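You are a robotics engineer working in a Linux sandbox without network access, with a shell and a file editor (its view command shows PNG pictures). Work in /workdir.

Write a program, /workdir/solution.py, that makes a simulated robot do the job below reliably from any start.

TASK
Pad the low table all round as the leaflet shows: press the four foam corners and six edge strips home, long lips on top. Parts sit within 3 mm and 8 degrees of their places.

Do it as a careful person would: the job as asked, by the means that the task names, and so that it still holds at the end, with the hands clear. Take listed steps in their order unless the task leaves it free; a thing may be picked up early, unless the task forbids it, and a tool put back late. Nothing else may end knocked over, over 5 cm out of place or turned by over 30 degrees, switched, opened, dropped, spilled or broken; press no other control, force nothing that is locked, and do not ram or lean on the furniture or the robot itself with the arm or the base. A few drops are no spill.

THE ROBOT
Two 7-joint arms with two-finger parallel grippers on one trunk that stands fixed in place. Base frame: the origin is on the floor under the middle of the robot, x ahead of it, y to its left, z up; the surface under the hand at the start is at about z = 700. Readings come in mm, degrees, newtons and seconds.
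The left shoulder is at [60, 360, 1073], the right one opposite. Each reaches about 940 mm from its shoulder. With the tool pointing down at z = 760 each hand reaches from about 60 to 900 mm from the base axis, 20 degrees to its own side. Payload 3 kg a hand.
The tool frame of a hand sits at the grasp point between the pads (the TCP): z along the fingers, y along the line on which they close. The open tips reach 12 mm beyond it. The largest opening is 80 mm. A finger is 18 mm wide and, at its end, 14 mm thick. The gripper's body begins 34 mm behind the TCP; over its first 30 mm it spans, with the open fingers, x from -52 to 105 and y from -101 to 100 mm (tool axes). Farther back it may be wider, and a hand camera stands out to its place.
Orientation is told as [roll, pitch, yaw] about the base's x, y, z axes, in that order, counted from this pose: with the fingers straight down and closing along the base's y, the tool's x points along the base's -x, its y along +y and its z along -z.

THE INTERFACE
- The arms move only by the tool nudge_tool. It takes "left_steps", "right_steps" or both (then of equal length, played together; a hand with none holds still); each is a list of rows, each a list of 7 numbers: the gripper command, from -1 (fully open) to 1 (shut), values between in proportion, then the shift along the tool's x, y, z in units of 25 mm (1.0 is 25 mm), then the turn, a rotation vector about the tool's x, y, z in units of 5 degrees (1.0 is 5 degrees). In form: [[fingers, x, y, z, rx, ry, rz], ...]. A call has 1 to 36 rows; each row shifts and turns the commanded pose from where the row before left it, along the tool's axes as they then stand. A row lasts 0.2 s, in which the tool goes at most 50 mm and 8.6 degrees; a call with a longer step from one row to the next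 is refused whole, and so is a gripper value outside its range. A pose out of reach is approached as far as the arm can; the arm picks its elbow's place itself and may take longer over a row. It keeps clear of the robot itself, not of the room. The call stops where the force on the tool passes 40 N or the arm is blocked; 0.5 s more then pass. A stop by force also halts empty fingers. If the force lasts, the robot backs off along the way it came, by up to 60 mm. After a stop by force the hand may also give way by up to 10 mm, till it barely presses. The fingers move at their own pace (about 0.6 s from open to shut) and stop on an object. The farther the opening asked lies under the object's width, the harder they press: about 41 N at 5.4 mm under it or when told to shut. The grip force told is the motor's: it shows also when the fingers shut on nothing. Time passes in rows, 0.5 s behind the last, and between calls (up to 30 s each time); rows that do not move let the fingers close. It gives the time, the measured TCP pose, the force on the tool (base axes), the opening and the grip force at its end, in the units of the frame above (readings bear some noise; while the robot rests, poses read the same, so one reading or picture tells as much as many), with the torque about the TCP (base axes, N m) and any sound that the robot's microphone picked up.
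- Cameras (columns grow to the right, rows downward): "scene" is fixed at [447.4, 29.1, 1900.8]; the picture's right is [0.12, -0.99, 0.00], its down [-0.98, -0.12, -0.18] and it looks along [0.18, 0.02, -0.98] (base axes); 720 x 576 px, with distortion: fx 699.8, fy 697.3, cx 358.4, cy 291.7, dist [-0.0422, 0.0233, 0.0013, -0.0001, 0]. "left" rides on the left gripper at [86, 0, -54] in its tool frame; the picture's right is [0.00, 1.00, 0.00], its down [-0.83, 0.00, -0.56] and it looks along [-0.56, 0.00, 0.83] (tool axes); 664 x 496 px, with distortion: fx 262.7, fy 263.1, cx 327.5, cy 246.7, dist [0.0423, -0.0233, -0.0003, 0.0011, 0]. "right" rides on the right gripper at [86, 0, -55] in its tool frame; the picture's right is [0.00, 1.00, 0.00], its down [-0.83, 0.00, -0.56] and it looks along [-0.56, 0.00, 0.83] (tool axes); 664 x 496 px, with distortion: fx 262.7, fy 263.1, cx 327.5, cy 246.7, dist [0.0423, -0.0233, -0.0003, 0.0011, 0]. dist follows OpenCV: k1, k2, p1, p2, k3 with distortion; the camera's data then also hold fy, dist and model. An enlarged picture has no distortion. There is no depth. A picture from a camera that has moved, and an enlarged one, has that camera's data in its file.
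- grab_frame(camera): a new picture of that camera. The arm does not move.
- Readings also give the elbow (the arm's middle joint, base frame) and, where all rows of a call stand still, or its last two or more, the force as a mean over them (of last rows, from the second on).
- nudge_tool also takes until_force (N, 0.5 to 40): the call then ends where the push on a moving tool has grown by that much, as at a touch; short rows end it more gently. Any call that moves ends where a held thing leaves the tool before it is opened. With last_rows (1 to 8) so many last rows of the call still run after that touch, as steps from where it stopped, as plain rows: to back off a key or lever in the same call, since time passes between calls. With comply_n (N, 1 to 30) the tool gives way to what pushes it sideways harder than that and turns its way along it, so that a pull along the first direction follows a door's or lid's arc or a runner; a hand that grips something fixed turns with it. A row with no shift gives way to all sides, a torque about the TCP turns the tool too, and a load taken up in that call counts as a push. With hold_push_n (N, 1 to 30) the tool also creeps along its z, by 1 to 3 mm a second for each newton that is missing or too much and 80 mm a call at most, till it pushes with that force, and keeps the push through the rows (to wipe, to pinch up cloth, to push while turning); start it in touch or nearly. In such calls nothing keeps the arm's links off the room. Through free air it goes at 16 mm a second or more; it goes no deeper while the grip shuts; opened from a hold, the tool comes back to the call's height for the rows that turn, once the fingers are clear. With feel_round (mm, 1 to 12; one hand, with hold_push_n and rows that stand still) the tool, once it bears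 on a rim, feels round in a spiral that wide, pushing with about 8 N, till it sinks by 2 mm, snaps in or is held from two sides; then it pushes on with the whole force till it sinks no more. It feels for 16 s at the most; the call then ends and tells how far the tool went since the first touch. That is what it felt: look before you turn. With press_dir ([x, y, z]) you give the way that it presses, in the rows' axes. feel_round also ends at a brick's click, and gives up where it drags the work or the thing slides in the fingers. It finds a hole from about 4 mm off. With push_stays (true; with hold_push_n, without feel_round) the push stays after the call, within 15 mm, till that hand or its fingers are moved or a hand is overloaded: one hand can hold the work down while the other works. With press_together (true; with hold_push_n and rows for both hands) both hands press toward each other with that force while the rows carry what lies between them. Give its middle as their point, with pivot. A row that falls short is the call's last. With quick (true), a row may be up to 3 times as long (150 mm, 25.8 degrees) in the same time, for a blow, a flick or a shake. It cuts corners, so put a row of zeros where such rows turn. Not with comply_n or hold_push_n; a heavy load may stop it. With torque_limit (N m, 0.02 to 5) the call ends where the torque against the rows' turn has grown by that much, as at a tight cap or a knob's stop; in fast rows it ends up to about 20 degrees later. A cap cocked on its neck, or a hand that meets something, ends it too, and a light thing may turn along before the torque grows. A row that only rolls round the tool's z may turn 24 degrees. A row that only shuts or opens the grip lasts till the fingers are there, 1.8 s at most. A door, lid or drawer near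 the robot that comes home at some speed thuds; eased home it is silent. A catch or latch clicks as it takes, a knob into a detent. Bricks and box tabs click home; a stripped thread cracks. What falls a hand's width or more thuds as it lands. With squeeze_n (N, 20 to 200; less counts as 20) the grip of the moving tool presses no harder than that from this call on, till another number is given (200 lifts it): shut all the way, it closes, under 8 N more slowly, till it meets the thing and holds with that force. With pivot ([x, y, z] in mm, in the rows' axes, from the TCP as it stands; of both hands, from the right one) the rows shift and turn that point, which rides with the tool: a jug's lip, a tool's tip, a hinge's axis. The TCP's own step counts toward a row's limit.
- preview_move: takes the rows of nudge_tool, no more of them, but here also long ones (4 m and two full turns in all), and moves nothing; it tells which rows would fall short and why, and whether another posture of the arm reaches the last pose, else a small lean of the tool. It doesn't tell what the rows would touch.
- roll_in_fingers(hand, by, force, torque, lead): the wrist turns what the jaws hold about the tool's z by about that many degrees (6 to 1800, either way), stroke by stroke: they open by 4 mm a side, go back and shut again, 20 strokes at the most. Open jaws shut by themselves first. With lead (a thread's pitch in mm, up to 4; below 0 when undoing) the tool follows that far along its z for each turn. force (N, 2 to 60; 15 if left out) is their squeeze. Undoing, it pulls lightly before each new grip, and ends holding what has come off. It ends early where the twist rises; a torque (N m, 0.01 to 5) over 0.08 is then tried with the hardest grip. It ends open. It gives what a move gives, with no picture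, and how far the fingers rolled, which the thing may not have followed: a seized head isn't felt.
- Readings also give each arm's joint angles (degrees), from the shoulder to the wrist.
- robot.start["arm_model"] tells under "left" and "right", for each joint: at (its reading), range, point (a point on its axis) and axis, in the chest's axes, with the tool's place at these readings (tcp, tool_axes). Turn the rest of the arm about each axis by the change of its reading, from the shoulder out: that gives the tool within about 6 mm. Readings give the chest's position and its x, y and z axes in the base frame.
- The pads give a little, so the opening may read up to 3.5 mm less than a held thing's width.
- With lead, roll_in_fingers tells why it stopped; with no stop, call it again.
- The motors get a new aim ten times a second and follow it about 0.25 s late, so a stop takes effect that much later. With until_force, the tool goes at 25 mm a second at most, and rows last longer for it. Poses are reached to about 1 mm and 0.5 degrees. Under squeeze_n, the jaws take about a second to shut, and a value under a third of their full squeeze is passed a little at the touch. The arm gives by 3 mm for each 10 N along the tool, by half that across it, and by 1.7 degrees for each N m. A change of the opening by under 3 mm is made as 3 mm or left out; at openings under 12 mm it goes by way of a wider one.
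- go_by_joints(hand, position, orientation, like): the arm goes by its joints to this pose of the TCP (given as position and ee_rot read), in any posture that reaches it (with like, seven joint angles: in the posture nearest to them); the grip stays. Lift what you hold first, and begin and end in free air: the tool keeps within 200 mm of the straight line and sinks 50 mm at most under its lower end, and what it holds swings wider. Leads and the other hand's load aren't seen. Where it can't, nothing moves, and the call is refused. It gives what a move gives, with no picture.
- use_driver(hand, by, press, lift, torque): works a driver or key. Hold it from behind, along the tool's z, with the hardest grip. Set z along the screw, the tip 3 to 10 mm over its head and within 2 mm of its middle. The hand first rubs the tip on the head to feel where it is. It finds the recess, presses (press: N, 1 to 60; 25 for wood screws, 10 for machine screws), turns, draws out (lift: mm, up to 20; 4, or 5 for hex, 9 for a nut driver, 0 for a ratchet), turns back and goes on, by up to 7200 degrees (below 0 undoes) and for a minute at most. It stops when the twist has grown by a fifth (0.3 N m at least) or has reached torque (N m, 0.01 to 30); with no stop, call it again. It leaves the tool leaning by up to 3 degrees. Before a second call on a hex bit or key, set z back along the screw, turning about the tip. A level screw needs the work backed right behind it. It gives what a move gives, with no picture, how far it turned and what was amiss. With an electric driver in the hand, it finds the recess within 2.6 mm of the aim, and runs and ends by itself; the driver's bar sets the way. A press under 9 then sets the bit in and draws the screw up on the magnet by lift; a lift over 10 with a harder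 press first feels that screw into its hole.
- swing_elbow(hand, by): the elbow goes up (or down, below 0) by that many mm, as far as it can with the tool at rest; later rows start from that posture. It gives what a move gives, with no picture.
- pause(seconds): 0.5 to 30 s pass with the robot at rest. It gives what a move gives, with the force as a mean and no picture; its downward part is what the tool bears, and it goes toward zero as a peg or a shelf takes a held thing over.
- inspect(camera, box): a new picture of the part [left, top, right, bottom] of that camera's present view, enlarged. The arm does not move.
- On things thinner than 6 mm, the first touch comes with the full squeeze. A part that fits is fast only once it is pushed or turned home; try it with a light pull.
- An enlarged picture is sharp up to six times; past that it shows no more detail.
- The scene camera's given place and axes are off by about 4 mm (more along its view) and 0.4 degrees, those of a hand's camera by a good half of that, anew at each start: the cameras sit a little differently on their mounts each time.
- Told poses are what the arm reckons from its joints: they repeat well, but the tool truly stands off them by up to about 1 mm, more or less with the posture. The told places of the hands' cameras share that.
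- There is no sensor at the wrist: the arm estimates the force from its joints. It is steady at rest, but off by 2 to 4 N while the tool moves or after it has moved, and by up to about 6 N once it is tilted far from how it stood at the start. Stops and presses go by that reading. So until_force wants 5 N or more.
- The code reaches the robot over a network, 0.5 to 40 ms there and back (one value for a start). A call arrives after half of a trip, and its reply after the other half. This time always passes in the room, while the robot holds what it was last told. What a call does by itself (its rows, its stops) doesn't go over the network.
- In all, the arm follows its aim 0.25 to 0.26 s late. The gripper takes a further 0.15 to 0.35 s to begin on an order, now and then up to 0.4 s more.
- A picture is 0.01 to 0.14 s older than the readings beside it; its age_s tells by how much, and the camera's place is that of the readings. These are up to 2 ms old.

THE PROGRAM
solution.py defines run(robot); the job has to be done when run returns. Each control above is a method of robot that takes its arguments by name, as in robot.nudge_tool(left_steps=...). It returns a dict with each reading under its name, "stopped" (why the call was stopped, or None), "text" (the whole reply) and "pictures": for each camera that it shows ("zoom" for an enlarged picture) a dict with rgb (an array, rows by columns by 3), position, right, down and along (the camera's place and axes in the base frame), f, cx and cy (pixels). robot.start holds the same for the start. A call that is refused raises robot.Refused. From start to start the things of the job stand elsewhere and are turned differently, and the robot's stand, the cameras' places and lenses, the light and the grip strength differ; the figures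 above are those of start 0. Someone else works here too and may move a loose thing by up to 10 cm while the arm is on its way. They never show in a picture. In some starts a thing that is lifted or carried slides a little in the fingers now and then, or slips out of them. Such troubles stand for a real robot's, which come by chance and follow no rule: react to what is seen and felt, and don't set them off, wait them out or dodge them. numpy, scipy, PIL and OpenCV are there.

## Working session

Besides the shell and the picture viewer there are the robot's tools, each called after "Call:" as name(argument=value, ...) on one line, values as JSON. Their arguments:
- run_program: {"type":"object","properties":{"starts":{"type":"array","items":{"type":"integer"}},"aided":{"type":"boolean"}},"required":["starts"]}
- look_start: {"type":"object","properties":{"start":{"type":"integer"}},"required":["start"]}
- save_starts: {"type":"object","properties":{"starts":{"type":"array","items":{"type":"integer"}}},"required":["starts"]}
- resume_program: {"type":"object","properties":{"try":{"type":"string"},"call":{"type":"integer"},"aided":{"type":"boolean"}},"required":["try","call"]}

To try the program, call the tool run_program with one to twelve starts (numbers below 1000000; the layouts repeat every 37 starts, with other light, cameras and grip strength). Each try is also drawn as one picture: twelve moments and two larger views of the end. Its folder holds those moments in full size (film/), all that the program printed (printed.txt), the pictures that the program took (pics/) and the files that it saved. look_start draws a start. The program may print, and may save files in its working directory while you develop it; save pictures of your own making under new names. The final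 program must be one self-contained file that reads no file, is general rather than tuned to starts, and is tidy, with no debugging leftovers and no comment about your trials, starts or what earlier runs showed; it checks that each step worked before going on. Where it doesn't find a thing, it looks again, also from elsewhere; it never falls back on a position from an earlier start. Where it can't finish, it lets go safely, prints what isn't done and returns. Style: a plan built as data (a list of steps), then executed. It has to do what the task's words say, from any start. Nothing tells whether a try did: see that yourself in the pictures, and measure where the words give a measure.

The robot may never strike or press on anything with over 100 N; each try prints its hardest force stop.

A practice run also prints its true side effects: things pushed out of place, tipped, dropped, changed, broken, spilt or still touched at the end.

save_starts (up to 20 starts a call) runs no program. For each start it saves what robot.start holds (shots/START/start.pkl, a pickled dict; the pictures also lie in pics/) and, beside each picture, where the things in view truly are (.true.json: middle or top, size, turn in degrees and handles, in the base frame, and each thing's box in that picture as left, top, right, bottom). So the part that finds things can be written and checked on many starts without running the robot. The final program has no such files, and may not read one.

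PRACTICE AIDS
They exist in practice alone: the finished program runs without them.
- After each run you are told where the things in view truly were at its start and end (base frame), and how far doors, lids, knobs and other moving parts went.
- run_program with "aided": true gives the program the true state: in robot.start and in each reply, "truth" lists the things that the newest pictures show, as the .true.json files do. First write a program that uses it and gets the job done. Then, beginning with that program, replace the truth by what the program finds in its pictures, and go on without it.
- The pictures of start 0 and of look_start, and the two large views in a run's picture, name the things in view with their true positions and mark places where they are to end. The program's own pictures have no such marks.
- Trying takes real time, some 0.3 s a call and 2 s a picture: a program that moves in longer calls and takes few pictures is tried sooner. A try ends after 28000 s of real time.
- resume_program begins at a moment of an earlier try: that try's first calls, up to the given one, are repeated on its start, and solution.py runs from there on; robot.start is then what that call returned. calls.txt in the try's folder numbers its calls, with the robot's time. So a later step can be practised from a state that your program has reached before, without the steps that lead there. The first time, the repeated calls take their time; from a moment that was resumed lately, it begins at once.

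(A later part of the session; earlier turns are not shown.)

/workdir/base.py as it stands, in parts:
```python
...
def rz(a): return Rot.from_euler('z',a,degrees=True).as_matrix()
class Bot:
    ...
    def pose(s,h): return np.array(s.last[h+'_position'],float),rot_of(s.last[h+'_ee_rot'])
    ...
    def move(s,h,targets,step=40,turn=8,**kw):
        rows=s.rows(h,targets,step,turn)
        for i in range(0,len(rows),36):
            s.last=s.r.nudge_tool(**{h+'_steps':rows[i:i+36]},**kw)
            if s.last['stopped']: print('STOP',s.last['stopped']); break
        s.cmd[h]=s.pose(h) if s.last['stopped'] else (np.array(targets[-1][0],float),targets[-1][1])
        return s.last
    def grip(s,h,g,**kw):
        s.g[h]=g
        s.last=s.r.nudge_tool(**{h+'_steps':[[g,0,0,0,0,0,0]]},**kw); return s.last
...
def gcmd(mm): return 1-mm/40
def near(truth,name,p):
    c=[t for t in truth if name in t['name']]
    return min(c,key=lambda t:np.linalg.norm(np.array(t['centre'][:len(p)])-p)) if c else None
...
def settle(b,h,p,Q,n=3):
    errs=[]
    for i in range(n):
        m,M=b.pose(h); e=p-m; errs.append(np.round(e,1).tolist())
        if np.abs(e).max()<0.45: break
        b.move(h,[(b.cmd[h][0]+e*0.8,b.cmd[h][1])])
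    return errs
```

Call:
run_program(starts=[73,110,147,184,221,258], aided=true)

```text
start 73: the program ran to its end; ended at 92 s after 78 calls; force stops 3, the hardest at 70 N; side effects: none; picture: runs/010_start73/film.png
truly, at the start (base frame, mm): low table middle [710.0, 80.0, 788.0], turned -90.0 degrees; foam corner piece middle [618.0, 355.0, 732.0], turned 41.0 degrees; foam corner piece middle [617.0, -206.0, 732.0], turned 44.0 degrees; foam corner piece middle [617.0, -304.0, 732.0], turned 47.0 degrees; foam corner piece middle [616.0, 449.0, 732.0], turned 50.0 degrees; foam edge strip middle [711.0, 415.0, 732.0], turned -88.0 degrees; foam edge strip middle [711.0, -255.0, 732.0], turned -93.0 degrees; foam edge strip middle [783.0, 415.0, 732.0], turned -91.0 degrees; foam edge strip middle [783.0, -255.0, 732.0], turned -88.0 degrees; foam edge strip middle [855.0, 415.0, 732.0], turned -93.0 degrees; foam edge strip middle [855.0, -255.0, 732.0], turned -91.0 degrees
truly, at the end (base frame, mm): low table middle [706.0, 90.0, 788.0], turned -81.0 degrees; foam corner piece middle [618.0, 355.0, 732.0], turned 41.0 degrees; foam corner piece middle [624.0, -113.0, 855.0], turned -39.0 degrees; foam corner piece middle [617.0, -305.0, 732.0], turned 47.0 degrees; foam corner piece middle [616.0, 449.0, 732.0], turned 50.0 degrees; foam edge strip middle [711.0, 415.0, 732.0], turned -88.0 degrees; foam edge strip middle [711.0, -255.0, 732.0], turned -93.0 degrees; foam edge strip middle [783.0, 415.0, 732.0], turned -91.0 degrees; foam edge strip middle [783.0, -255.0, 732.0], turned -88.0 degrees; foam edge strip middle [855.0, 415.0, 732.0], turned -93.0 degrees; foam edge strip middle [855.0, -255.0, 732.0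], turned -91.0 degrees; dark work board middle [835.0, 80.0, 707.0], turned -90.0 degrees; guard leaflet middle [1029.0, 80.0, 848.0], turned -90.0 degrees; sponge middle [572.0, -435.0, 716.0]
 7.] 52.5 [-12.9  -4.8   0. ] -41.0 95 -89.0 []
    -8 [-30.  -5.   8.] 52.9 [-12.2  -5.5   0. ] -41.0 94 -89.0 []
    -11 [-36.  -3.   9.] 52.5 [-12.2  -5.5   0. ] -41.0 94 -89.0 []
corner settle [[-0.2, -0.2, -1.9], [1.0, -0.6, -0.2], [-0.2, 0.2, 0.5]] 46.6 0.0 [  -2.1   -1.3 -217.3] 0.0 90
  TRY off [0 4 4] rot [ 0 -6 -3]
    22 [-1.  2. -2.] 46.6 [152.8 162.    0. ] -46.0 90 -89.0 []
    16 [-2.  1. -2.] 46.6 [152.8 162.    0. ] -46.0 90 -89.0 []
    12 [-1.  1. -2.] 46.6 [152.8 162.    0. ] -46.0 90 -89.0 []
    8 [-1.  1. -1.] 46.6 [152.8 162.    0. ] -46.0 90 -89.0 []
    4 [-1.  2. -1.] 46.6 [152.8 162.    0. ] -46.0 90 -89.0 []
    0 [-0.  2. -1.] 46.6 [152.8 162.    0. ] -46.0 90 -89.0 []
    -4 [-1.  2. -1.] 46.6 [152.8 162.    0. ] -46.0 90 -89.0 []
    -8 [-0.  2. -1.] 46.6 [152.8 162.    0. ] -46.0 90 -89.0 []
    -11 [-1.  1. -0.] 46.6 [152.8 162.    0. ] -46.0 90 -89.0 []
STOP stopped in row 6 (right hand): the force on the tool passed its limit at 61 N (the readings are from after the stop); the commanded pose is now the measured one
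STOP stopped in row 3 (right hand): the force on the tool passed its limit at 70 N (the readings are from after the stop); the commanded pose is now the measured one
STOP stopped in row 3 (right hand): the force on the tool passed its limit at 59 N (the readings are from after the stop); the commanded pose is now the measured one
strip settle [[-66.9, -82.0, -275.5], [85.8, -153.3, -147.5], [73.8, -133.3, -130.0]] 30.0 0.1 [   1.6    0.3 -215.3] 0.0 90
  TRY off [0 4 4] rot [ 0 -6  0]
    22 [-2.  1. -2.] 30.0 [-150.4   49.4 -123. ] -93.0 90 -81.0 ['stops so far: 3, the hardest at 70 N']
    16 [-1.  1. -2.] 30.0 [-150.4   49.4 -123. ] -93.0 90 -81.0 ['stops so far: 3, the hardest at 70 N']
    12 [-1.  2. -2.] 30.0 [-150.4   49.4 -123. ] -93.0 90 -81.0 ['stops so far: 3, the hardest at 70 N']
    8 [-1.  2. -2.] 30.0 [-150.4   49.4 -123. ] -93.0 90 -81.0 ['stops so far: 3, the hardest at 70 N']
    4 [-2.  1. -1.] 30.0 [-150.4   49.4 -123. ] -93.0 90 -81.0 ['stops so far: 3, the hardest at 70 N']
    0 [-2.  1. -2.] 30.0 [-150.4   49.4 -123. ] -93.0 90 -81.0 ['stops so far: 3, the hardest at 70 N']
    -4 [-2.  2. -1.] 30.0 [-150.4   49.4 -123. ] -93.0 90 -81.0 ['stops so far: 3, the hardest at 70 N']
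    -8 [-6.  1. -1.] 30.3 [-151.4   49.5 -123. ] -93.0 90 -81.0 ['stops so far: 3, the hardest at 70 N']
    -11 [-6.  2. -1.] 30.3 [-154.5   49.  -123. ] -93.0 90 -81.0 ['stops so far: 3, the hardest at 70 N']

start 110: the program ran to its end; ended at 92 s after 80 calls; force stops 2, the hardest at 59 N; side effects: none; picture: runs/010_start110/film.png
truly, at the start (base frame, mm): low table middle [710.0, 80.0, 788.0], turned -90.0 degrees; foam corner piece middle [618.0, 355.0, 732.0], turned 41.0 degrees; foam corner piece middle [617.0, -206.0, 732.0], turned 44.0 degrees; foam corner piece middle [617.0, -304.0, 732.0], turned 47.0 degrees; foam corner piece middle [616.0, 449.0, 732.0], turned 50.0 degrees; foam edge strip middle [711.0, 415.0, 732.0], turned -88.0 degrees; foam edge strip middle [711.0, -255.0, 732.0], turned -93.0 degrees; foam edge strip middle [783.0, 415.0, 732.0], turned -91.0 degrees; foam edge strip middle [783.0, -255.0, 732.0], turned -88.0 degrees; foam edge strip middle [855.0, 415.0, 732.0], turned -93.0 degrees; foam edge strip middle [855.0, -255.0, 732.0], turned -91.0 degrees
truly, at the end (base frame, mm): low table middle [704.0, 84.0, 788.0], turned -83.0 degrees; foam corner piece middle [618.0, 355.0, 732.0], turned 41.0 degrees; foam corner piece middle [612.0, -193.0, 732.0], turned 39.0 degrees; foam corner piece middle [624.0, -291.0, 732.0], turned 45.0 degrees; foam corner piece middle [616.0, 449.0, 732.0], turned 50.0 degrees; foam edge strip middle [711.0, 415.0, 732.0], turned -88.0 degrees; foam edge strip middle [711.0, -256.0, 732.0], turned -93.0 degrees; foam edge strip middle [783.0, 415.0, 732.0], turned -91.0 degrees; foam edge strip middle [783.0, -255.0, 732.0], turned -88.0 degrees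; foam edge strip middle [855.0, 414.0, 732.0], turned -93.0 degrees; foam edge strip middle [855.0, -255.0, 732.0], turned -91.0 degrees; dark work board middle [835.0, 80.0, 707.0], turned -90.0 degrees; guard leaflet middle [1029.0, 80.0, 848.0], turned -90.0 degrees; sponge middle [572.0, -435.0, 716.0]
  3. -0.] 46.6 [ -57.4  -73.4 -123. ] 39.0 90 -90.0 []
    -4 [-2.  2. -1.] 46.6 [ -57.4  -73.4 -123. ] 39.0 90 -90.0 []
    -8 [-1.  1. -0.] 46.6 [ -57.4  -73.4 -123. ] 39.0 90 -90.0 []
    -11 [-2.  1. -0.] 46.6 [ -57.4  -73.4 -123. ] 39.0 90 -90.0 []
STOP stopped in row 1 (right hand): the held thing left the tool; the commanded pose is now the measured one
corner settle [[0.9, -0.9, -2.1], [0.2, -0.0, -0.4]] 40.3 9.2 [ 2.2 -0.4 -1.3] -1.0 102
  TRY off [0 0 0] rot [0 0 3]
    22 [ 1.  0. -1.] 46.8 [  81.2  212.  -123. ] 39.0 90 -90.0 []
    16 [-0.  2.  1.] 46.8 [  81.2  212.  -123. ] 39.0 90 -90.0 []
    12 [-1.  1.  2.] 46.8 [  81.2  212.  -123. ] 39.0 90 -90.0 []
    8 [1. 2. 2.] 46.8 [  81.2  212.  -123. ] 39.0 90 -90.0 []
    4 [-0.  1. -0.] 46.8 [  81.2  212.  -123. ] 39.0 90 -90.0 []
    0 [ 0.  1. -0.] 46.8 [  81.2  212.  -123. ] 39.0 90 -90.0 []
    -4 [-0.  2.  1.] 46.8 [  81.2  212.  -123. ] 39.0 90 -90.0 []
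    -8 [ 0.  1. -1.] 46.8 [  81.2  212.  -123. ] 39.0 90 -90.0 []
    -11 [ 1.  0. -0.] 46.8 [  81.2  212.  -123. ] 39.0 90 -90.0 []
STOP stopped in row 3 (right hand): the force on the tool passed its limit at 54 N (the readings are from after the stop); the commanded pose is now the measured one
STOP stopped in row 3 (right hand): the force on the tool passed its limit at 59 N (the readings are from after the stop); the commanded pose is now the measured one
strip settle [[-74.0, -94.1, -260.4], [95.2, -144.8, -121.4], [96.9, -142.1, -121.4]] 29.9 0.0 [   0.    -1.6 -214.2] 0.0 90
  TRY off [0 2 4] rot [0 0 0]
    22 [-0.  3.  0.] 29.9 [-144.2   34.6 -123. ] -93.0 90 -83.0 ['stops so far: 2, the hardest at 59 N']
    16 [-1. -1.  1.] 29.9 [-144.2   34.6 -123. ] -93.0 90 -83.0 ['stops so far: 2, the hardest at 59 N']
    12 [-0.  1.  0.] 29.9 [-144.2   34.6 -123. ] -93.0 90 -83.0 ['stops so far: 2, the hardest at 59 N']
    8 [-0.  4. -0.] 29.9 [-144.2   34.6 -123. ] -93.0 90 -83.0 ['stops so far: 2, the hardest at 59 N']
    4 [-1.  3.  2.] 29.9 [-144.2   34.6 -123. ] -93.0 90 -83.0 ['stops so far: 2, the hardest at 59 N']
    0 [-1.  3.  1.] 29.9 [-144.2   34.6 -123. ] -93.0 90 -83.0 ['stops so far: 2, the hardest at 59 N']
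    -4 [-4.  3.  3.] 30.3 [-144.2   34.6 -123. ] -93.0 90 -83.0 ['stops so far: 2, the hardest at 59 N']
    -8 [-4.  2. -0.] 30.4 [-147.2   35.  -123. ] -93.0 90 -83.0 ['stops so far: 2, the hardest at 59 N']
    -11 [-4.  2.  1.] 30.4 [-150.3   34.4 -123. ] -93.0 90 -83.0 ['stops so far: 2, the hardest at 59 N']

start 147: the program ran to its end; ended at 84 s after 79 calls; force stops 3, the hardest at 68 N; side effects: none; picture: runs/010_start147/film.png
truly, at the start (base frame, mm): low table middle [710.0, 80.0, 788.0], turned -90.0 degrees; foam corner piece middle [618.0, 355.0, 732.0], turned 41.0 degrees; foam corner piece middle [617.0, -206.0, 732.0], turned 44.0 degrees; foam corner piece middle [617.0, -304.0, 732.0], turned 47.0 degrees; foam corner piece middle [616.0, 449.0, 732.0], turned 50.0 degrees; foam edge strip middle [711.0, 415.0, 732.0], turned -88.0 degrees; foam edge strip middle [711.0, -255.0, 732.0], turned -93.0 degrees; foam edge strip middle [783.0, 415.0, 732.0], turned -91.0 degrees; foam edge strip middle [783.0, -255.0, 732.0], turned -88.0 degrees; foam edge strip middle [855.0, 415.0, 732.0], turned -93.0 degrees; foam edge strip middle [855.0, -255.0, 732.0], turned -91.0 degrees; sponge middle [572.0, -435.0, 716.0]
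truly, at the end (base frame, mm): low table middle [715.0, 75.0, 788.0], turned -89.0 degrees; foam corner piece middle [618.0, 355.0, 732.0], turned 41.0 degrees; foam corner piece middle [615.0, -205.0, 732.0], turned 45.0 degrees; foam corner piece middle [779.0, -159.0, 740.0], turned -6.0 degrees; foam corner piece middle [616.0, 449.0, 732.0], turned 50.0 degrees; foam edge strip middle [711.0, 415.0, 732.0], turned -88.0 degrees; foam edge strip middle [711.0, -255.0, 732.0], turned -93.0 degrees; foam edge strip middle [783.0, 415.0, 732.0], turned -91.0 degrees; foam edge strip middle [783.0, -255.0, 732.0], turned -88.0 degrees; foam edge strip middle [855.0, 415.0, 732.0], turned -93.0 degrees; foam edge strip middle [855.0, -255.0, 732.0], turned -91.0 degrees; dark work board middle [835.0, 80.0, 707.0], turned -90.0 degrees; guard leaflet middle [1029.0, 80.0, 848.0], turned -90.0 degrees; sponge middle [572.0, -435.0, 716.0]
g left the tool; the commanded pose is now the measured one
corner settle [[0.6, 1.0, -1.5], [-0.1, 0.1, -0.4]] 47.4 1.4 [ 0.9 -0.1 -0.6] 0.0 93
  TRY off [0 2 0] rot [0 0 0]
    22 [ 0. -0. -2.] 47.0 [-36.9  64.2  57. ] 45.0 93 -90.0 ['stops so far: 1, the hardest at 40 N']
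    16 [ 1. -1. -1.] 47.0 [-31.3  64.2  57. ] 45.0 93 -90.0 ['stops so far: 1, the hardest at 40 N']
    12 [ 2. -1. -0.] 47.0 [-27.   62.8  57. ] 45.0 93 -90.0 ['stops so far: 1, the hardest at 40 N']
    8 [ 1. -1.  2.] 47.0 [-22.1  63.5  57. ] 45.0 93 -90.0 ['stops so far: 1, the hardest at 40 N']
    4 [1. 0. 0.] 47.0 [-19.2  63.5  57. ] 45.0 93 -90.0 ['stops so far: 1, the hardest at 40 N']
    0 [ 0. -1.  1.] 47.0 [-14.3  64.2  57. ] 45.0 93 -90.0 ['stops so far: 1, the hardest at 40 N']
    -4 [ 0. -1. -1.] 47.0 [-10.7  63.5  58. ] 45.0 93 -90.0 ['stops so far: 1, the hardest at 40 N']
    -8 [ 0. -0. -0.] 47.0 [-7.2 64.2 57. ] 45.0 93 -90.0 ['stops so far: 1, the hardest at 40 N']
    -11 [-1. -3.  0.] 47.0 [-3.7 63.5 57. ] 45.0 93 -90.0 ['stops so far: 1, the hardest at 40 N']
STOP stopped in row 2 (right hand): the force on the tool passed its limit at 68 N (the readings are from after the stop); the commanded pose is now the measured one
STOP stopped in row 3 (right hand): the force on the tool passed its limit at 47 N (the readings are from after the stop); the commanded pose is now the measured one
strip settle [[-77.5, -96.3, -259.2], [89.1, -151.4, -133.2], [94.8, -146.9, -126.0]] 29.4 0.0 [   0.8   -1.6 -216.8] 0.0 90
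  TRY off [ 0 -4  0] rot [0 0 3]
    22 [0. 2. 4.] 29.4 [-138.9    9.7 -123. ] -93.0 90 -89.0 ['stops so far: 3, the hardest at 68 N']
    16 [-1.  0.  3.] 29.4 [-138.9    9.7 -123. ] -93.0 90 -89.0 ['stops so far: 3, the hardest at 68 N']
    12 [-1.  2.  5.] 29.4 [-138.9    9.7 -123. ] -93.0 90 -89.0 ['stops so far: 3, the hardest at 68 N']
    8 [-1.  1.  3.] 29.4 [-138.9    9.7 -123. ] -93.0 90 -89.0 ['stops so far: 3, the hardest at 68 N']
    4 [1. 2. 4.] 29.4 [-138.9    9.7 -123. ] -93.0 90 -89.0 ['stops so far: 3, the hardest at 68 N']
    0 [ 1. -1.  2.] 29.4 [-138.9    9.7 -123. ] -93.0 90 -89.0 ['stops so far: 3, the hardest at 68 N']
    -4 [-1.  0.  3.] 29.4 [-138.9    9.7 -123. ] -93.0 90 -89.0 ['stops so far: 3, the hardest at 68 N']
    -8 [-4.  1.  3.] 30.1 [-140.9    9.7 -123. ] -93.0 90 -89.0 ['stops so far: 3, the hardest at 68 N']
    -11 [-5.  1.  5.] 30.1 [-142.9    9.8 -123. ] -93.0 90 -89.0 ['stops so far: 3, the hardest at 68 N']

start 184: the program ran to its end; ended at 94 s after 80 calls; force stops 3, the hardest at 88 N; side effects: none; picture: runs/010_start184/film.png
truly, at the start (base frame, mm): low table middle [710.0, 80.0, 788.0], turned -90.0 degrees; foam corner piece middle [618.0, 355.0, 732.0], turned 41.0 degrees; foam corner piece middle [617.0, -206.0, 732.0], turned 44.0 degrees; foam corner piece middle [617.0, -304.0, 732.0], turned 47.0 degrees; foam corner piece middle [616.0, 449.0, 732.0], turned 50.0 degrees; foam edge strip middle [711.0, 415.0, 732.0], turned -88.0 degrees; foam edge strip middle [711.0, -255.0, 732.0], turned -93.0 degrees; foam edge strip middle [783.0, 415.0, 732.0], turned -91.0 degrees; foam edge strip middle [783.0, -255.0, 732.0], turned -88.0 degrees; foam edge strip middle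 [855.0, 415.0, 732.0], turned -93.0 degrees; foam edge strip middle [855.0, -255.0, 732.0], turned -91.0 degrees; sponge middle [572.0, -435.0, 716.0]
truly, at the end (base frame, mm): low table middle [703.0, 83.0, 788.0], turned -83.0 degrees; foam corner piece middle [618.0, 355.0, 732.0], turned 41.0 degrees; foam corner piece middle [665.0, -131.0, 732.0], turned 42.0 degrees; foam corner piece middle [608.0, -296.0, 732.0], turned 45.0 degrees; foam corner piece middle [616.0, 449.0, 732.0], turned 50.0 degrees; foam edge strip middle [711.0, 415.0, 732.0], turned -88.0 degrees; foam edge strip middle [711.0, -256.0, 732.0], turned -93.0 degrees; foam edge strip middle [783.0, 415.0, 732.0], turned -91.0 degrees; foam edge strip middle [783.0, -255.0, 732.0], turned -88.0 degrees; foam edge strip middle [855.0, 414.0, 732.0], turned -93.0 degrees; foam edge strip middle [855.0, -255.0, 732.0], turned -91.0 degrees; dark work board middle [835.0, 80.0, 707.0], turned -90.0 degrees; guard leaflet middle [1029.0, 80.0, 848.0], turned -90.0 degrees; sponge middle [572.0, -435.0, 716.0]
  -67.  -123. ] 42.0 90 -90.0 []
    -8 [-1. -0. -1.] 47.0 [  23.9  -67.  -123. ] 42.0 90 -90.0 []
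    -11 [-0.  0. -0.] 47.0 [  23.9  -67.  -123. ] 42.0 90 -90.0 []
corner settle [[1.1, -0.5, -0.9], [-0.1, 0.4, -0.5], [0.0, 0.4, -0.4]] 46.7 0.1 [  10.7   -1.9 -216.8] -2.0 90
  TRY off [ 0 -2  0] rot [  0 -10   0]
    22 [-1.  1. -1.] 46.7 [  87.5  130.7 -123. ] 42.0 90 -90.0 []
    16 [1. 0. 0.] 46.7 [  87.5  130.7 -123. ] 42.0 90 -90.0 []
    12 [-0. -0. -1.] 46.7 [  87.5  130.7 -123. ] 42.0 90 -90.0 []
    8 [-1.  0.  0.] 46.7 [  87.5  130.7 -123. ] 42.0 90 -90.0 []
    4 [-1.  0.  1.] 46.7 [  87.5  130.7 -123. ] 42.0 90 -90.0 []
    0 [-0. -1.  1.] 46.7 [  87.5  130.7 -123. ] 42.0 90 -90.0 []
    -4 [ 0. -1. -1.] 46.7 [  87.5  130.7 -123. ] 42.0 90 -90.0 []
    -8 [-0. -0.  1.] 46.7 [  87.5  130.7 -123. ] 42.0 90 -90.0 []
    -11 [ 0. -1. -0.] 46.7 [  87.5  130.7 -123. ] 42.0 90 -90.0 []
STOP stopped in row 6 (left hand): the force on the tool passed its limit at 40 N (the readings are from after the stop); the commanded pose is now the measured one
STOP stopped in row 3 (right hand): the force on the tool passed its limit at 88 N (the readings are from after the stop); the commanded pose is now the measured one
STOP stopped in row 3 (right hand): the force on the tool passed its limit at 48 N (the readings are from after the stop); the commanded pose is now the measured one
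strip settle [[-62.2, -80.2, -257.9], [99.7, -148.6, -137.7], [85.9, -128.4, -118.5]] 29.6 0.2 [   1.2   -2.3 -215.4] 0.0 90
  TRY off [0 4 2] rot [0 0 0]
    22 [-1. -0. -2.] 29.6 [-145.4   33.8 -123. ] -93.0 90 -83.0 ['stops so far: 3, the hardest at 88 N']
    16 [-0.  1. -2.] 29.6 [-145.4   33.8 -123. ] -93.0 90 -83.0 ['stops so far: 3, the hardest at 88 N']
    12 [-1.  0. -1.] 29.6 [-145.4   33.8 -123. ] -93.0 90 -83.0 ['stops so far: 3, the hardest at 88 N']
    8 [ 1. -0. -0.] 29.6 [-145.4   33.8 -123. ] -93.0 90 -83.0 ['stops so far: 3, the hardest at 88 N']
    4 [-0. -0.  0.] 29.6 [-145.4   33.8 -123. ] -93.0 90 -83.0 ['stops so far: 3, the hardest at 88 N']
    0 [-1.  0. -0.] 29.6 [-145.4   33.8 -123. ] -93.0 90 -83.0 ['stops so far: 3, the hardest at 88 N']
    -4 [-1. -0. -0.] 29.8 [-145.4   33.8 -123. ] -93.0 90 -83.0 ['stops so far: 3, the hardest at 88 N']
    -8 [-4. -0. -1.] 30.0 [-147.3   34.  -123. ] -93.0 90 -83.0 ['stops so far: 3, the hardest at 88 N']
    -11 [-4.  0. -0.] 30.1 [-150.4   33.4 -123. ] -93.0 90 -83.0 ['stops so far: 3, the hardest at 88 N']

start 221: the program ran to its end; ended at 87 s after 80 calls; force stops 3, the hardest at 49 N; side effects: none; picture: runs/010_start221/film.png
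truly, at the start (base frame, mm): low table middle [710.0, 80.0, 788.0], turned -90.0 degrees; foam corner piece middle [618.0, 355.0, 732.0], turned 41.0 degrees; foam corner piece middle [617.0, -206.0, 732.0], turned 44.0 degrees; foam corner piece middle [617.0, -304.0, 732.0], turned 47.0 degrees; foam corner piece middle [616.0, 449.0, 732.0], turned 50.0 degrees; foam edge strip middle [711.0, 415.0, 732.0], turned -88.0 degrees; foam edge strip middle [711.0, -255.0, 732.0], turned -93.0 degrees; foam edge strip middle [783.0, 415.0, 732.0], turned -91.0 degrees; foam edge strip middle [783.0, -255.0, 732.0], turned -88.0 degrees; foam edge strip middle [855.0, 415.0, 732.0], turned -93.0 degrees; foam edge strip middle [855.0, -255.0, 732.0], turned -91.0 degrees; sponge middle [572.0, -435.0, 716.0]
truly, at the end (base frame, mm): low table middle [682.0, 94.0, 788.0], turned -77.0 degrees; foam corner piece middle [618.0, 355.0, 732.0], turned 41.0 degrees; foam corner piece middle [616.0, -204.0, 732.0], turned 44.0 degrees; foam corner piece middle [616.0, -304.0, 732.0], turned 46.0 degrees; foam corner piece middle [616.0, 449.0, 732.0], turned 50.0 degrees; foam edge strip middle [711.0, 415.0, 732.0], turned -88.0 degrees; foam edge strip middle [711.0, -255.0, 732.0], turned -93.0 degrees; foam edge strip middle [783.0, 415.0, 732.0], turned -91.0 degrees; foam edge strip middle [783.0, -255.0, 732.0], turned -88.0 degrees; foam edge strip middle [855.0, 415.0, 732.0], turned -93.0 degrees; foam edge strip middle [855.0, -255.0, 732.0], turned -91.0 degrees; dark work board middle [835.0, 80.0, 707.0], turned -90.0 degrees; guard leaflet middle [1029.0, 80.0, 848.0], turned -90.0 degrees; sponge middle [572.0, -435.0, 716.0]
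r settle [[0.4, -1.3, -0.8], [0.1, -0.4, -1.0], [0.8, 0.2, 0.6]] 47.0 0.1 [  -0.3   -0.6 -216.1] -1.0 90
  TRY off [0 4 0] rot [0 0 3]
    22 [-1.  1.  0.] 47.0 [  70.6  216.9 -123. ] 44.0 90 -90.0 ['stops so far: 1, the hardest at 40 N']
    16 [ 1. -1.  1.] 47.0 [  70.6  216.9 -123. ] 44.0 90 -90.0 ['stops so far: 1, the hardest at 40 N']
    12 [-0.  2.  3.] 47.0 [  70.6  216.9 -123. ] 44.0 90 -90.0 ['stops so far: 1, the hardest at 40 N']
    8 [-1.  2.  2.] 47.0 [  70.6  216.9 -123. ] 44.0 90 -90.0 ['stops so far: 1, the hardest at 40 N']
    4 [-1.  0.  1.] 47.0 [  70.6  216.9 -123. ] 44.0 90 -90.0 ['stops so far: 1, the hardest at 40 N']
    0 [ 1. -0.  0.] 47.0 [  70.6  216.9 -123. ] 44.0 90 -90.0 ['stops so far: 1, the hardest at 40 N']
    -4 [-1.  0.  2.] 47.0 [  70.6  216.9 -123. ] 44.0 90 -90.0 ['stops so far: 1, the hardest at 40 N']
    -8 [-2. -1.  1.] 47.0 [  70.6  216.9 -123. ] 44.0 90 -90.0 ['stops so far: 1, the hardest at 40 N']
    -11 [-0. -1.  2.] 47.0 [  70.6  216.9 -123. ] 44.0 90 -90.0 ['stops so far: 1, the hardest at 40 N']
STOP stopped in row 3 (right hand): the force on the tool passed its limit at 49 N (the readings are from after the stop); the commanded pose is now the measured one
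STOP stopped in row 3 (right hand): the force on the tool passed its limit at 47 N (the readings are from after the stop); the commanded pose is now the measured one
strip settle [[-73.4, -94.9, -265.6], [99.3, -146.6, -121.8], [103.1, -143.9, -121.3]] 30.0 0.0 [   1.4   -0.5 -213.3] 0.0 90
  TRY off [0 0 0] rot [  0 -10   0]
    22 [-2.  1.  2.] 30.0 [-155.2   51.3 -123. ] -93.0 90 -77.0 ['stops so far: 3, the hardest at 49 N']
    16 [1. 1. 1.] 30.0 [-155.2   51.3 -123. ] -93.0 90 -77.0 ['stops so far: 3, the hardest at 49 N']
    12 [-0.  0.  2.] 30.0 [-155.2   51.3 -123. ] -93.0 90 -77.0 ['stops so far: 3, the hardest at 49 N']
    8 [0. 0. 3.] 30.0 [-155.2   51.3 -123. ] -93.0 90 -77.0 ['stops so far: 3, the hardest at 49 N']
    4 [-0.  3.  3.] 30.0 [-155.2   51.3 -123. ] -93.0 90 -77.0 ['stops so far: 3, the hardest at 49 N']
    0 [-2.  2.  2.] 30.0 [-155.2   51.3 -123. ] -93.0 90 -77.0 ['stops so far: 3, the hardest at 49 N']
    -4 [-1.  2.  2.] 30.3 [-155.2   51.3 -123. ] -93.0 90 -77.0 ['stops so far: 3, the hardest at 49 N']
    -8 [-3.  0. -0.] 30.7 [-156.4   50.6 -123. ] -93.0 90 -77.0 ['stops so far: 3, the hardest at 49 N']
    -11 [-4.  1. -0.] 31.1 [-159.6   50.3 -123. ] -93.0 90 -77.0 ['stops so far: 3, the hardest at 49 N']

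start 258: the program ran to its end; ended at 87 s after 76 calls; force stops 2, the hardest at 48 N; side effects: none; picture: runs/010_start258/film.png
truly, at the start (base frame, mm): low table middle [710.0, 80.0, 788.0], turned -90.0 degrees; foam corner piece middle [618.0, 355.0, 732.0], turned 41.0 degrees; foam corner piece middle [617.0, -206.0, 732.0], turned 44.0 degrees; foam corner piece middle [617.0, -304.0, 732.0], turned 47.0 degrees; foam corner piece middle [616.0, 449.0, 732.0], turned 50.0 degrees; foam edge strip middle [711.0, 415.0, 732.0], turned -88.0 degrees; foam edge strip middle [711.0, -255.0, 732.0], turned -93.0 degrees; foam edge strip middle [783.0, 415.0, 732.0], turned -91.0 degrees; foam edge strip middle [783.0, -255.0, 732.0], turned -88.0 degrees; foam edge strip middle [855.0, 415.0, 732.0], turned -93.0 degrees; foam edge strip middle [855.0, -255.0, 732.0], turned -91.0 degrees
truly, at the end (base frame, mm): low table middle [712.0, 87.0, 788.0], turned -85.0 degrees; foam corner piece middle [618.0, 355.0, 732.0], turned 41.0 degrees; foam corner piece middle [613.0, -104.0, 855.0], turned -38.0 degrees; foam corner piece middle [773.0, -159.0, 732.0], turned 53.0 degrees; foam corner piece middle [616.0, 449.0, 732.0], turned 50.0 degrees; foam edge strip middle [711.0, 415.0, 732.0], turned -88.0 degrees; foam edge strip middle [711.0, -255.0, 732.0], turned -93.0 degrees; foam edge strip middle [783.0, 415.0, 732.0], turned -91.0 degrees; foam edge strip middle [783.0, -256.0, 732.0], turned -88.0 degrees; foam edge strip middle [855.0, 415.0, 732.0], turned -93.0 degrees; foam edge strip middle [855.0, -255.0, 732.0], turned -91.0 degrees; dark work board middle [835.0, 80.0, 707.0], turned -90.0 degrees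; guard leaflet middle [1029.0, 80.0, 848.0], turned -90.0 degrees; sponge middle [572.0, -435.0, 716.0]
15.7  -4.8   0. ] -47.0 95 -89.0 []
    4 [-19.   0.  -2.] 52.7 [-13.6  -4.1   0. ] -47.0 95 -89.0 []
    0 [-11.  -1.   1.] 53.0 [-7.2 -6.2  1. ] -49.0 94 -89.0 []
    -4 [-21.  -1.   3.] 53.0 [-7.2 -6.2  1. ] -49.0 94 -89.0 []
    -8 [-23.  -3.   2.] 53.0 [-6.5 -6.9  0. ] -48.0 93 -89.0 []
    -11 [-27.  -3.   3.] 53.0 [-5.1 -6.9  0. ] -48.0 92 -89.0 []
corner settle [[0.7, 0.5, -1.9], [-0.6, -0.2, -0.4], [-0.2, -0.3, 0.1]] 47.3 2.8 [ 0.5 -0.5  0.5] 0.0 91
  TRY off [ 0 -2  0] rot [0 0 3]
    22 [-1. -1. -0.] 47.3 [-37.4  86.8  88. ] 49.0 91 -89.0 []
    16 [-2. -1.  2.] 47.3 [-31.   87.4  87. ] 49.0 91 -89.0 []
    12 [-0.  1.  0.] 47.3 [-27.5  86.7  88. ] 49.0 91 -89.0 []
    8 [-3.  1.  2.] 47.3 [-23.2  86.6  87. ] 49.0 91 -89.0 []
    4 [-2. -1.  2.] 47.3 [-19.7  85.8  88. ] 49.0 91 -89.0 []
    0 [-1. -0. -0.] 47.3 [-14.8  86.4  87. ] 49.0 91 -89.0 []
    -4 [-3. -1. -1.] 47.3 [-11.9  86.4  88. ] 49.0 91 -89.0 []
    -8 [-0. -0.  2.] 47.3 [-7. 87. 88.] 49.0 91 -89.0 []
    -11 [-2.  0.  2.] 47.3 [-4.1 87.  87. ] 49.0 91 -89.0 []
STOP stopped in row 2 (right hand): the force on the tool passed its limit at 48 N (the readings are from after the stop); the commanded pose is now the measured one
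STOP stopped in row 3 (right hand): the force on the tool passed its limit at 48 N (the readings are from after the stop); the commanded pose is now the measured one
strip settle [[-72.6, -85.5, -267.8], [92.5, -138.2, -131.2], [92.7, -137.4, -131.5]] 30.3 0.0 [ 1.000e-01  4.000e-01 -2.128e+02] 0.0 90
  TRY off [ 0 -4  2] rot [ 0 -6  0]
    22 [-2. -2.  2.] 30.3 [-149.6   30.5 -123. ] -93.0 90 -85.0 ['stops so far: 2, the hardest at 48 N']
    16 [-1. -3.  1.] 30.3 [-149.6   30.5 -123. ] -93.0 90 -85.0 ['stops so far: 2, the hardest at 48 N']
    12 [ 0. -2. -0.] 30.3 [-149.6   30.5 -123. ] -93.0 90 -85.0 ['stops so far: 2, the hardest at 48 N']
    8 [-2. -0. -1.] 30.3 [-149.6   30.5 -123. ] -93.0 90 -85.0 ['stops so far: 2, the hardest at 48 N']
    4 [-1.  0. -0.] 30.3 [-149.6   30.5 -123. ] -93.0 90 -85.0 ['stops so far: 2, the hardest at 48 N']
    0 [-1. -0.  1.] 30.3 [-149.6   30.5 -123. ] -93.0 90 -85.0 ['stops so far: 2, the hardest at 48 N']
    -4 [-1.  0. -1.] 30.6 [-149.6   30.5 -123. ] -93.0 90 -85.0 ['stops so far: 2, the hardest at 48 N']
    -8 [-3. -0. -0.] 30.9 [-151.6   30.6 -123. ] -93.0 90 -85.0 ['stops so far: 2, the hardest at 48 N']
    -11 [-5. -1.  2.] 30.9 [-153.6   30.8 -123. ] -93.0 90 -85.0 ['stops so far: 2, the hardest at 48 N']
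```

```bash
cd /workdir; cat >> base.py <<'EOF'
def grasp2(kind,mode,tau,flip,w,h):
    t=np.radians(tau); c=np.array([np.cos(t),0,np.sin(t)]); z=np.array([np.sin(t),0,-np.cos(t)])
    y=c*flip; G=np.c_[np.cross(y,z),y,z]
    mid=np.array([0,0,5.]); k=(h-(mid[2]+w/2*c[2]))/z[2]; p=mid+(k-12)*z
    if kind=='strip': return p,G
    if mode=='diag': return p+[-6.8,0,0],G
    A=rz(45); O=np.array([-37.7,0,0])
    if mode=='end': return O+A@(p+[33,-20,0]),A@G
    if mode=='leg': return O+A@(p+[17,-52,0]),A@G
EOF
cat > body.py <<'EOF'
def run(robot):
    b=Bot(robot); log=open('log.txt','w')
    rng=np.random.default_rng(int(robot.start['pictures']['scene']['rgb'].sum()))
    parts=[('right','corner',[617,-304]),('right','corner',[617,-206]),('right','strip',[711,-255]),('right','strip',[783,-255]),('right','strip',[855,-255]),
           ('left','corner',[616,449]),('left','corner',[618,355]),('left','strip',[711,415]),('left','strip',[783,415]),('left','strip',[855,415])]
    T=robot.start['truth']
    for hand,kind,at in parts:
      c=near(T,kind,at)
      for rep in range(3):
        if c is None or c['tilt']!=90 or abs(c['centre'][2]-732)>1: break
        a=c['yaw']+90 if kind=='corner' else (c['yaw']+90+90)%180-90
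        Rp=rz(a); mode='across'; hard=rng.random()<0.4
        if kind=='corner':
            mode='end'; W=66; tau=rng.choice([0,6,12]); h=rng.choice([6,8]); flip=1 if hand=='right' else -1; w0=78
            if hand=='left': flip=-1; 
        else:
            W=35; tau=rng.choice([0,10,20]); h=rng.choice([4,5.5,7]); flip=-1 if hand=='right' else 1; w0=48
        w=W-(14 if hard else rng.choice([4,6]))
        t,G=grasp2(kind,mode,tau,flip,w,h); g=np.array(c['centre'])+Rp@t; Q=Rp@G
        b.g[hand]=gcmd(w0)
        up=200 if rep==0 else 60
        r=b.move(hand,[(b.cmd[hand][0]+[0,0,0.1],b.cmd[hand][1]),(g+[0,0,up],Q),(g+[0,0,25],Q)])
        if r['stopped']: return
        r=b.move(hand,[(g,Q)],step=5,until_force=10)
        if r['stopped']: b.move(hand,[(g+[0,0,60],Q)]); break
        e=settle(b,hand,g,Q); m0=b.pose(hand)[0]
        def rep_():
            n=near(r['truth'],kind,at)
            return f"{r[hand+'_opening']:.1f} {r[hand+'_gripper_force']:.1f}N {np.round(Rp.T@(np.array(n['centre'])-c['centre']-(r[hand+'_position']-m0))).astype(int)} t{n['tilt']}"
        if hard: r=b.grip(hand,1,squeeze_n=20)
        else: r=b.grip(hand,gcmd(w))
        s1=rep_()
        r=b.move(hand,[(g+[0,0,20],Q)],step=10); s2=rep_()
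        if not r['stopped']:
            r=b.move(hand,[(g+[0,0,60],Q),(g+[0,0,40],Q),(g+[0,0,60],Q),(g+[0,0,20],Q)]); r=b.last=robot.pause(seconds=8); r=b.move(hand,[(g+[0,0,19],Q)])
        s3=rep_()
        print(hand[0],mode,'tau',tau,'h',h,'(%+.1f)'%(m0[2]-g[2]),'hard' if hard else W-w,'|',s1,'|',s2,'|',s3,file=log,flush=True)
        r=b.move(hand,[(g+[0,0,1],Q)],step=5,until_force=8)
        r=b.grip(hand,gcmd(w0))
        r=b.move(hand,[(b.cmd[hand][0]+[0,0,60],Q)])
        c=near(r['truth'],kind,at)
      r=b.move(hand,[(b.cmd[hand][0]+[0,0,150],b.cmd[hand][1])])
EOF
cat base.py body.py > solution.py
```

```text
(no output)
```

Call:
run_program(starts=[0,37,74], aided=true)

```text
start 0: the program ran to its end; ended at 593 s after 327 calls; force stops 3, the hardest at 48 N; side effects: none; picture: runs/011_start0/film.png
truly, at the start (base frame, mm): low table middle [609.0, 77.0, 780.0], turned -1.0 degrees; foam corner piece middle [618.0, 355.0, 732.0], turned 41.0 degrees; foam corner piece middle [617.0, -206.0, 732.0], turned 44.0 degrees; foam corner piece middle [617.0, -304.0, 732.0], turned 47.0 degrees; foam corner piece middle [616.0, 449.0, 732.0], turned 50.0 degrees; foam edge strip middle [711.0, 415.0, 732.0], turned -88.0 degrees; foam edge strip middle [711.0, -255.0, 732.0], turned -93.0 degrees; foam edge strip middle [783.0, 415.0, 732.0], turned -91.0 degrees; foam edge strip middle [783.0, -255.0, 732.0], turned -88.0 degrees; foam edge strip middle [855.0, 415.0, 732.0], turned -93.0 degrees; foam edge strip middle [855.0, -255.0, 732.0], turned -91.0 degrees
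truly, at the end (base frame, mm): low table middle [609.0, 77.0, 780.0], turned -1.0 degrees; foam corner piece middle [619.0, 354.0, 732.0], turned 41.0 degrees; foam corner piece middle [618.0, -206.0, 732.0], turned 44.0 degrees; foam corner piece middle [623.0, -301.0, 732.0], turned 47.0 degrees; foam corner piece middle [596.0, 451.0, 732.0], turned 56.0 degrees; foam edge strip middle [724.0, 416.0, 732.0], turned -88.0 degrees; foam edge strip middle [715.0, -255.0, 732.0], turned -93.0 degrees; foam edge strip middle [785.0, 413.0, 732.0], turned -91.0 degrees; foam edge strip middle [798.0, -253.0, 726.0], turned -90.0 degrees; foam edge strip middle [835.0, 414.0, 732.0], turned -92.0 degrees; foam edge strip middle [876.0, -257.0, 732.0], turned -91.0 degrees; guard leaflet middle [1029.0, 80.0, 848.0], turned -90.0 degrees; sponge middle [572.0, -435.0, 716.0]; dark work board middle [835.0, 80.0, 707.0], turned -90.0 degrees; spray bottle middle [840.0, -645.0, 835.0], turned 80.0 degrees; spare corner guard middle [609.0, -539.0, 719.0], turned -134.0 degrees
truly, parts that move: spray bottle trigger turns from 0 (shut) to 20 (open) degrees: -0 at the start, -0 to -0 on the way, -0 at the end
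STOP stopped in row 2 (right hand): the held thing left the tool; the commanded pose is now the measured one
STOP stopped in row 4 (right hand): the force on the tool changed by as much as was asked; the commanded pose now lies on the row's line, as far along as the tool got
STOP stopped in row 1 (right hand): the held thing left the tool; the commanded pose is now the measured one
STOP stopped in row 1 (right hand): the held thing left the tool; the commanded pose is now the measured one
STOP stopped in row 1 (right hand): the force on the tool passed its limit at 40 N (the readings are from after the stop); the commanded pose is now the measured one
STOP stopped in row 4 (right hand): the force on the tool changed by as much as was asked; the commanded pose now lies on the row's line, as far along as the tool got
STOP stopped in row 1 (right hand): the force on the tool passed its limit at 48 N (the readings are from after the stop); the commanded pose is now the measured one
STOP stopped in row 1 (right hand): the held thing left the tool; the commanded pose is now the measured one
STOP stopped in row 4 (right hand): the force on the tool changed by as much as was asked; the commanded pose now lies on the row's line, as far along as the tool got
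STOP stopped in row 2 (left hand): the held thing left the tool; the commanded pose is now the measured one
STOP stopped in row 1 (left hand): the force on the tool passed its limit at 46 N (the readings are from after the stop); the commanded pose is now the measured one
STOP stopped in row 4 (left hand): the force on the tool changed by as much as was asked; the commanded pose now lies on the row's line, as far along as the tool got
STOP stopped in row 2 (left hand): the held thing left the tool; the commanded pose is now the measured one
STOP stopped in row 1 (left hand): the held thing left the tool; the commanded pose is now the measured one
STOP stopped in row 4 (left hand): the force on the tool changed by as much as was asked; the commanded pose now lies on the row's line, as far along as the tool got
STOP stopped in row 4 (left hand): the force on the tool changed by as much as was asked; the commanded pose now lies on the row's line, as far along as the tool got

start 37: the program ran to its end; ended at 306 s after 178 calls; force stops 3, the hardest at 84 N; side effects: none; picture: runs/011_start37/film.png
truly, at the start (base frame, mm): low table middle [609.0, 77.0, 780.0], turned -1.0 degrees; foam corner piece middle [618.0, 355.0, 732.0], turned 41.0 degrees; foam corner piece middle [617.0, -206.0, 732.0], turned 44.0 degrees; foam corner piece middle [617.0, -304.0, 732.0], turned 47.0 degrees; foam corner piece middle [616.0, 449.0, 732.0], turned 50.0 degrees; foam edge strip middle [711.0, 415.0, 732.0], turned -88.0 degrees; foam edge strip middle [711.0, -255.0, 732.0], turned -93.0 degrees; foam edge strip middle [783.0, 415.0, 732.0], turned -91.0 degrees; foam edge strip middle [783.0, -255.0, 732.0], turned -88.0 degrees; foam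 edge strip middle [855.0, 415.0, 732.0], turned -93.0 degrees; foam edge strip middle [855.0, -255.0, 732.0], turned -91.0 degrees
truly, at the end (base frame, mm): low table middle [609.0, 77.0, 780.0], turned -1.0 degrees; foam corner piece middle [606.0, 361.0, 732.0], turned 45.0 degrees; foam corner piece middle [611.0, -205.0, 732.0], turned 45.0 degrees; foam corner piece middle [618.0, -303.0, 732.0], turned 49.0 degrees; foam corner piece middle [685.0, 466.0, 732.0], turned 142.0 degrees; foam edge strip middle [744.0, 413.0, 726.0], turned -97.0 degrees; foam edge strip middle [711.0, -255.0, 732.0], turned -93.0 degrees; foam edge strip middle [784.0, 415.0, 732.0], turned -92.0 degrees; foam edge strip middle [748.0, -256.0, 732.0], turned -88.0 degrees; foam edge strip middle [877.0, 414.0, 732.0], turned -97.0 degrees; foam edge strip middle [855.0, -255.0, 732.0], turned -91.0 degrees; guard leaflet middle [1029.0, 80.0, 848.0], turned -90.0 degrees; sponge middle [572.0, -435.0, 716.0]; dark work board middle [835.0, 80.0, 707.0], turned -90.0 degrees; spray bottle middle [840.0, -645.0, 835.0], turned 80.0 degrees; spare corner guard middle [609.0, -539.0, 719.0], turned -134.0 degrees
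truly, parts that move: spray bottle trigger turns from 0 (shut) to 20 (open) degrees: -0 at the start, -0 to -0 on the way, -0 at the end
 the held thing left the tool; the commanded pose is now the measured one
STOP stopped in row 4 (right hand): the force on the tool changed by as much as was asked; the commanded pose now lies on the row's line, as far along as the tool got
STOP stopped in row 4 (right hand): the force on the tool changed by as much as was asked; the commanded pose now lies on the row's line, as far along as the tool got
STOP stopped in row 5 (right hand): the force on the tool passed its limit at 40 N (the readings are from after the stop); the commanded pose is now the measured one
STOP stopped in row 2 (right hand): the held thing left the tool; the commanded pose is now the measured one
STOP stopped in row 5 (right hand): the force on the tool changed by as much as was asked; the commanded pose now lies on the row's line, as far along as the tool got
STOP stopped in row 4 (left hand): the force on the tool changed by as much as was asked; the commanded pose now lies on the row's line, as far along as the tool got
STOP stopped in row 3 (left hand): the held thing left the tool; the commanded pose is now the measured one
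STOP stopped in row 1 (left hand): the force on the tool passed its limit at 58 N (the readings are from after the stop); the commanded pose is now the measured one
STOP stopped in row 2 (left hand): the force on the tool passed its limit at 84 N (the readings are from after the stop); the commanded pose is now the measured one
STOP stopped in row 4 (left hand): the force on the tool changed by as much as was asked; the commanded pose now lies on the row's line, as far along as the tool got
STOP stopped in row 2 (left hand): the held thing left the tool; the commanded pose is now the measured one
STOP stopped in row 4 (left hand): the force on the tool changed by as much as was asked; the commanded pose now lies on the row's line, as far along as the tool got
STOP stopped in row 5 (left hand): the force on the tool changed by as much as was asked; the commanded pose now lies on the row's line, as far along as the tool got
STOP stopped in row 4 (left hand): the force on the tool changed by as much as was asked; the commanded pose now lies on the row's line, as far along as the tool got
STOP stopped in row 3 (left hand): the held thing left the tool; the commanded pose is now the measured one
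STOP stopped in row 4 (left hand): the force on the tool changed by as much as was asked; the commanded pose now lies on the row's line, as far along as the tool got

start 74: the program ran to its end; ended at 378 s after 227 calls; force stops 2, the hardest at 40 N; side effects: none; picture: runs/011_start74/film.png
truly, at the start (base frame, mm): low table middle [609.0, 77.0, 780.0], turned -1.0 degrees; foam corner piece middle [618.0, 355.0, 732.0], turned 41.0 degrees; foam corner piece middle [617.0, -206.0, 732.0], turned 44.0 degrees; foam corner piece middle [617.0, -304.0, 732.0], turned 47.0 degrees; foam corner piece middle [616.0, 449.0, 732.0], turned 50.0 degrees; foam edge strip middle [711.0, 415.0, 732.0], turned -88.0 degrees; foam edge strip middle [711.0, -255.0, 732.0], turned -93.0 degrees; foam edge strip middle [783.0, 415.0, 732.0], turned -91.0 degrees; foam edge strip middle [783.0, -255.0, 732.0], turned -88.0 degrees; foam edge strip middle [855.0, 415.0, 732.0], turned -93.0 degrees; foam edge strip middle [855.0, -255.0, 732.0], turned -91.0 degrees; sponge middle [572.0, -435.0, 716.0]
truly, at the end (base frame, mm): low table middle [609.0, 77.0, 780.0], turned -1.0 degrees; foam corner piece middle [621.0, 356.0, 732.0], turned 41.0 degrees; foam corner piece middle [639.0, -205.0, 732.0], turned 44.0 degrees; foam corner piece middle [614.0, -302.0, 732.0], turned 47.0 degrees; foam corner piece middle [592.0, 468.0, 732.0], turned 51.0 degrees; foam edge strip middle [741.0, 415.0, 726.0], turned -88.0 degrees; foam edge strip middle [740.0, -257.0, 726.0], turned -93.0 degrees; foam edge strip middle [783.0, 415.0, 732.0], turned -91.0 degrees; foam edge strip middle [783.0, -255.0, 732.0], turned -88.0 degrees; foam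 edge strip middle [842.0, 415.0, 732.0], turned -93.0 degrees; foam edge strip middle [864.0, -257.0, 732.0], turned -91.0 degrees; guard leaflet middle [1029.0, 80.0, 848.0], turned -90.0 degrees; sponge middle [572.0, -435.0, 716.0]; spray bottle middle [840.0, -645.0, 835.0], turned 80.0 degrees; dark work board middle [835.0, 80.0, 707.0], turned -90.0 degrees; spare corner guard middle [609.0, -539.0, 719.0], turned -134.0 degrees
truly, parts that move: spray bottle trigger turns from 0 (shut) to 20 (open) degrees: -0 at the start, -0 to -0 on the way, -0 at the end
STOP stopped in row 4 (right hand): the force on the tool changed by as much as was asked; the commanded pose now lies on the row's line, as far along as the tool got
STOP stopped in row 3 (right hand): the held thing left the tool; the commanded pose is now the measured one
STOP stopped in row 2 (right hand): the force on the tool changed by as much as was asked; the commanded pose now lies on the row's line, as far along as the tool got
STOP stopped in row 1 (right hand): the held thing left the tool; the commanded pose is now the measured one
STOP stopped in row 5 (right hand): the force on the tool changed by as much as was asked; the commanded pose now lies on the row's line, as far along as the tool got
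STOP stopped in row 4 (right hand): the force on the tool changed by as much as was asked; the commanded pose now lies on the row's line, as far along as the tool got
STOP stopped in row 1 (right hand): the held thing left the tool; the commanded pose is now the measured one
STOP stopped in row 2 (right hand): the force on the tool changed by as much as was asked; the commanded pose now lies on the row's line, as far along as the tool got
STOP stopped in row 2 (left hand): the held thing left the tool; the commanded pose is now the measured one
STOP stopped in row 1 (left hand): the held thing left the tool; the commanded pose is now the measured one
STOP stopped in row 2 (left hand): the held thing left the tool; the commanded pose is now the measured one
STOP stopped in row 1 (left hand): the force on the tool changed by as much as was asked; the commanded pose now lies on the row's line, as far along as the tool got
STOP stopped in row 2 (left hand): the held thing left the tool; the commanded pose is now the measured one
STOP stopped in row 2 (left hand): the force on the tool passed its limit at 40 N (the readings are from after the stop); the commanded pose is now the measured one
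STOP stopped in row 5 (left hand): the force on the tool changed by as much as was asked; the commanded pose now lies on the row's line, as far along as the tool got
STOP stopped in row 4 (left hand): the force on the tool changed by as much as was asked; the commanded pose now lies on the row's line, as far along as the tool got
```

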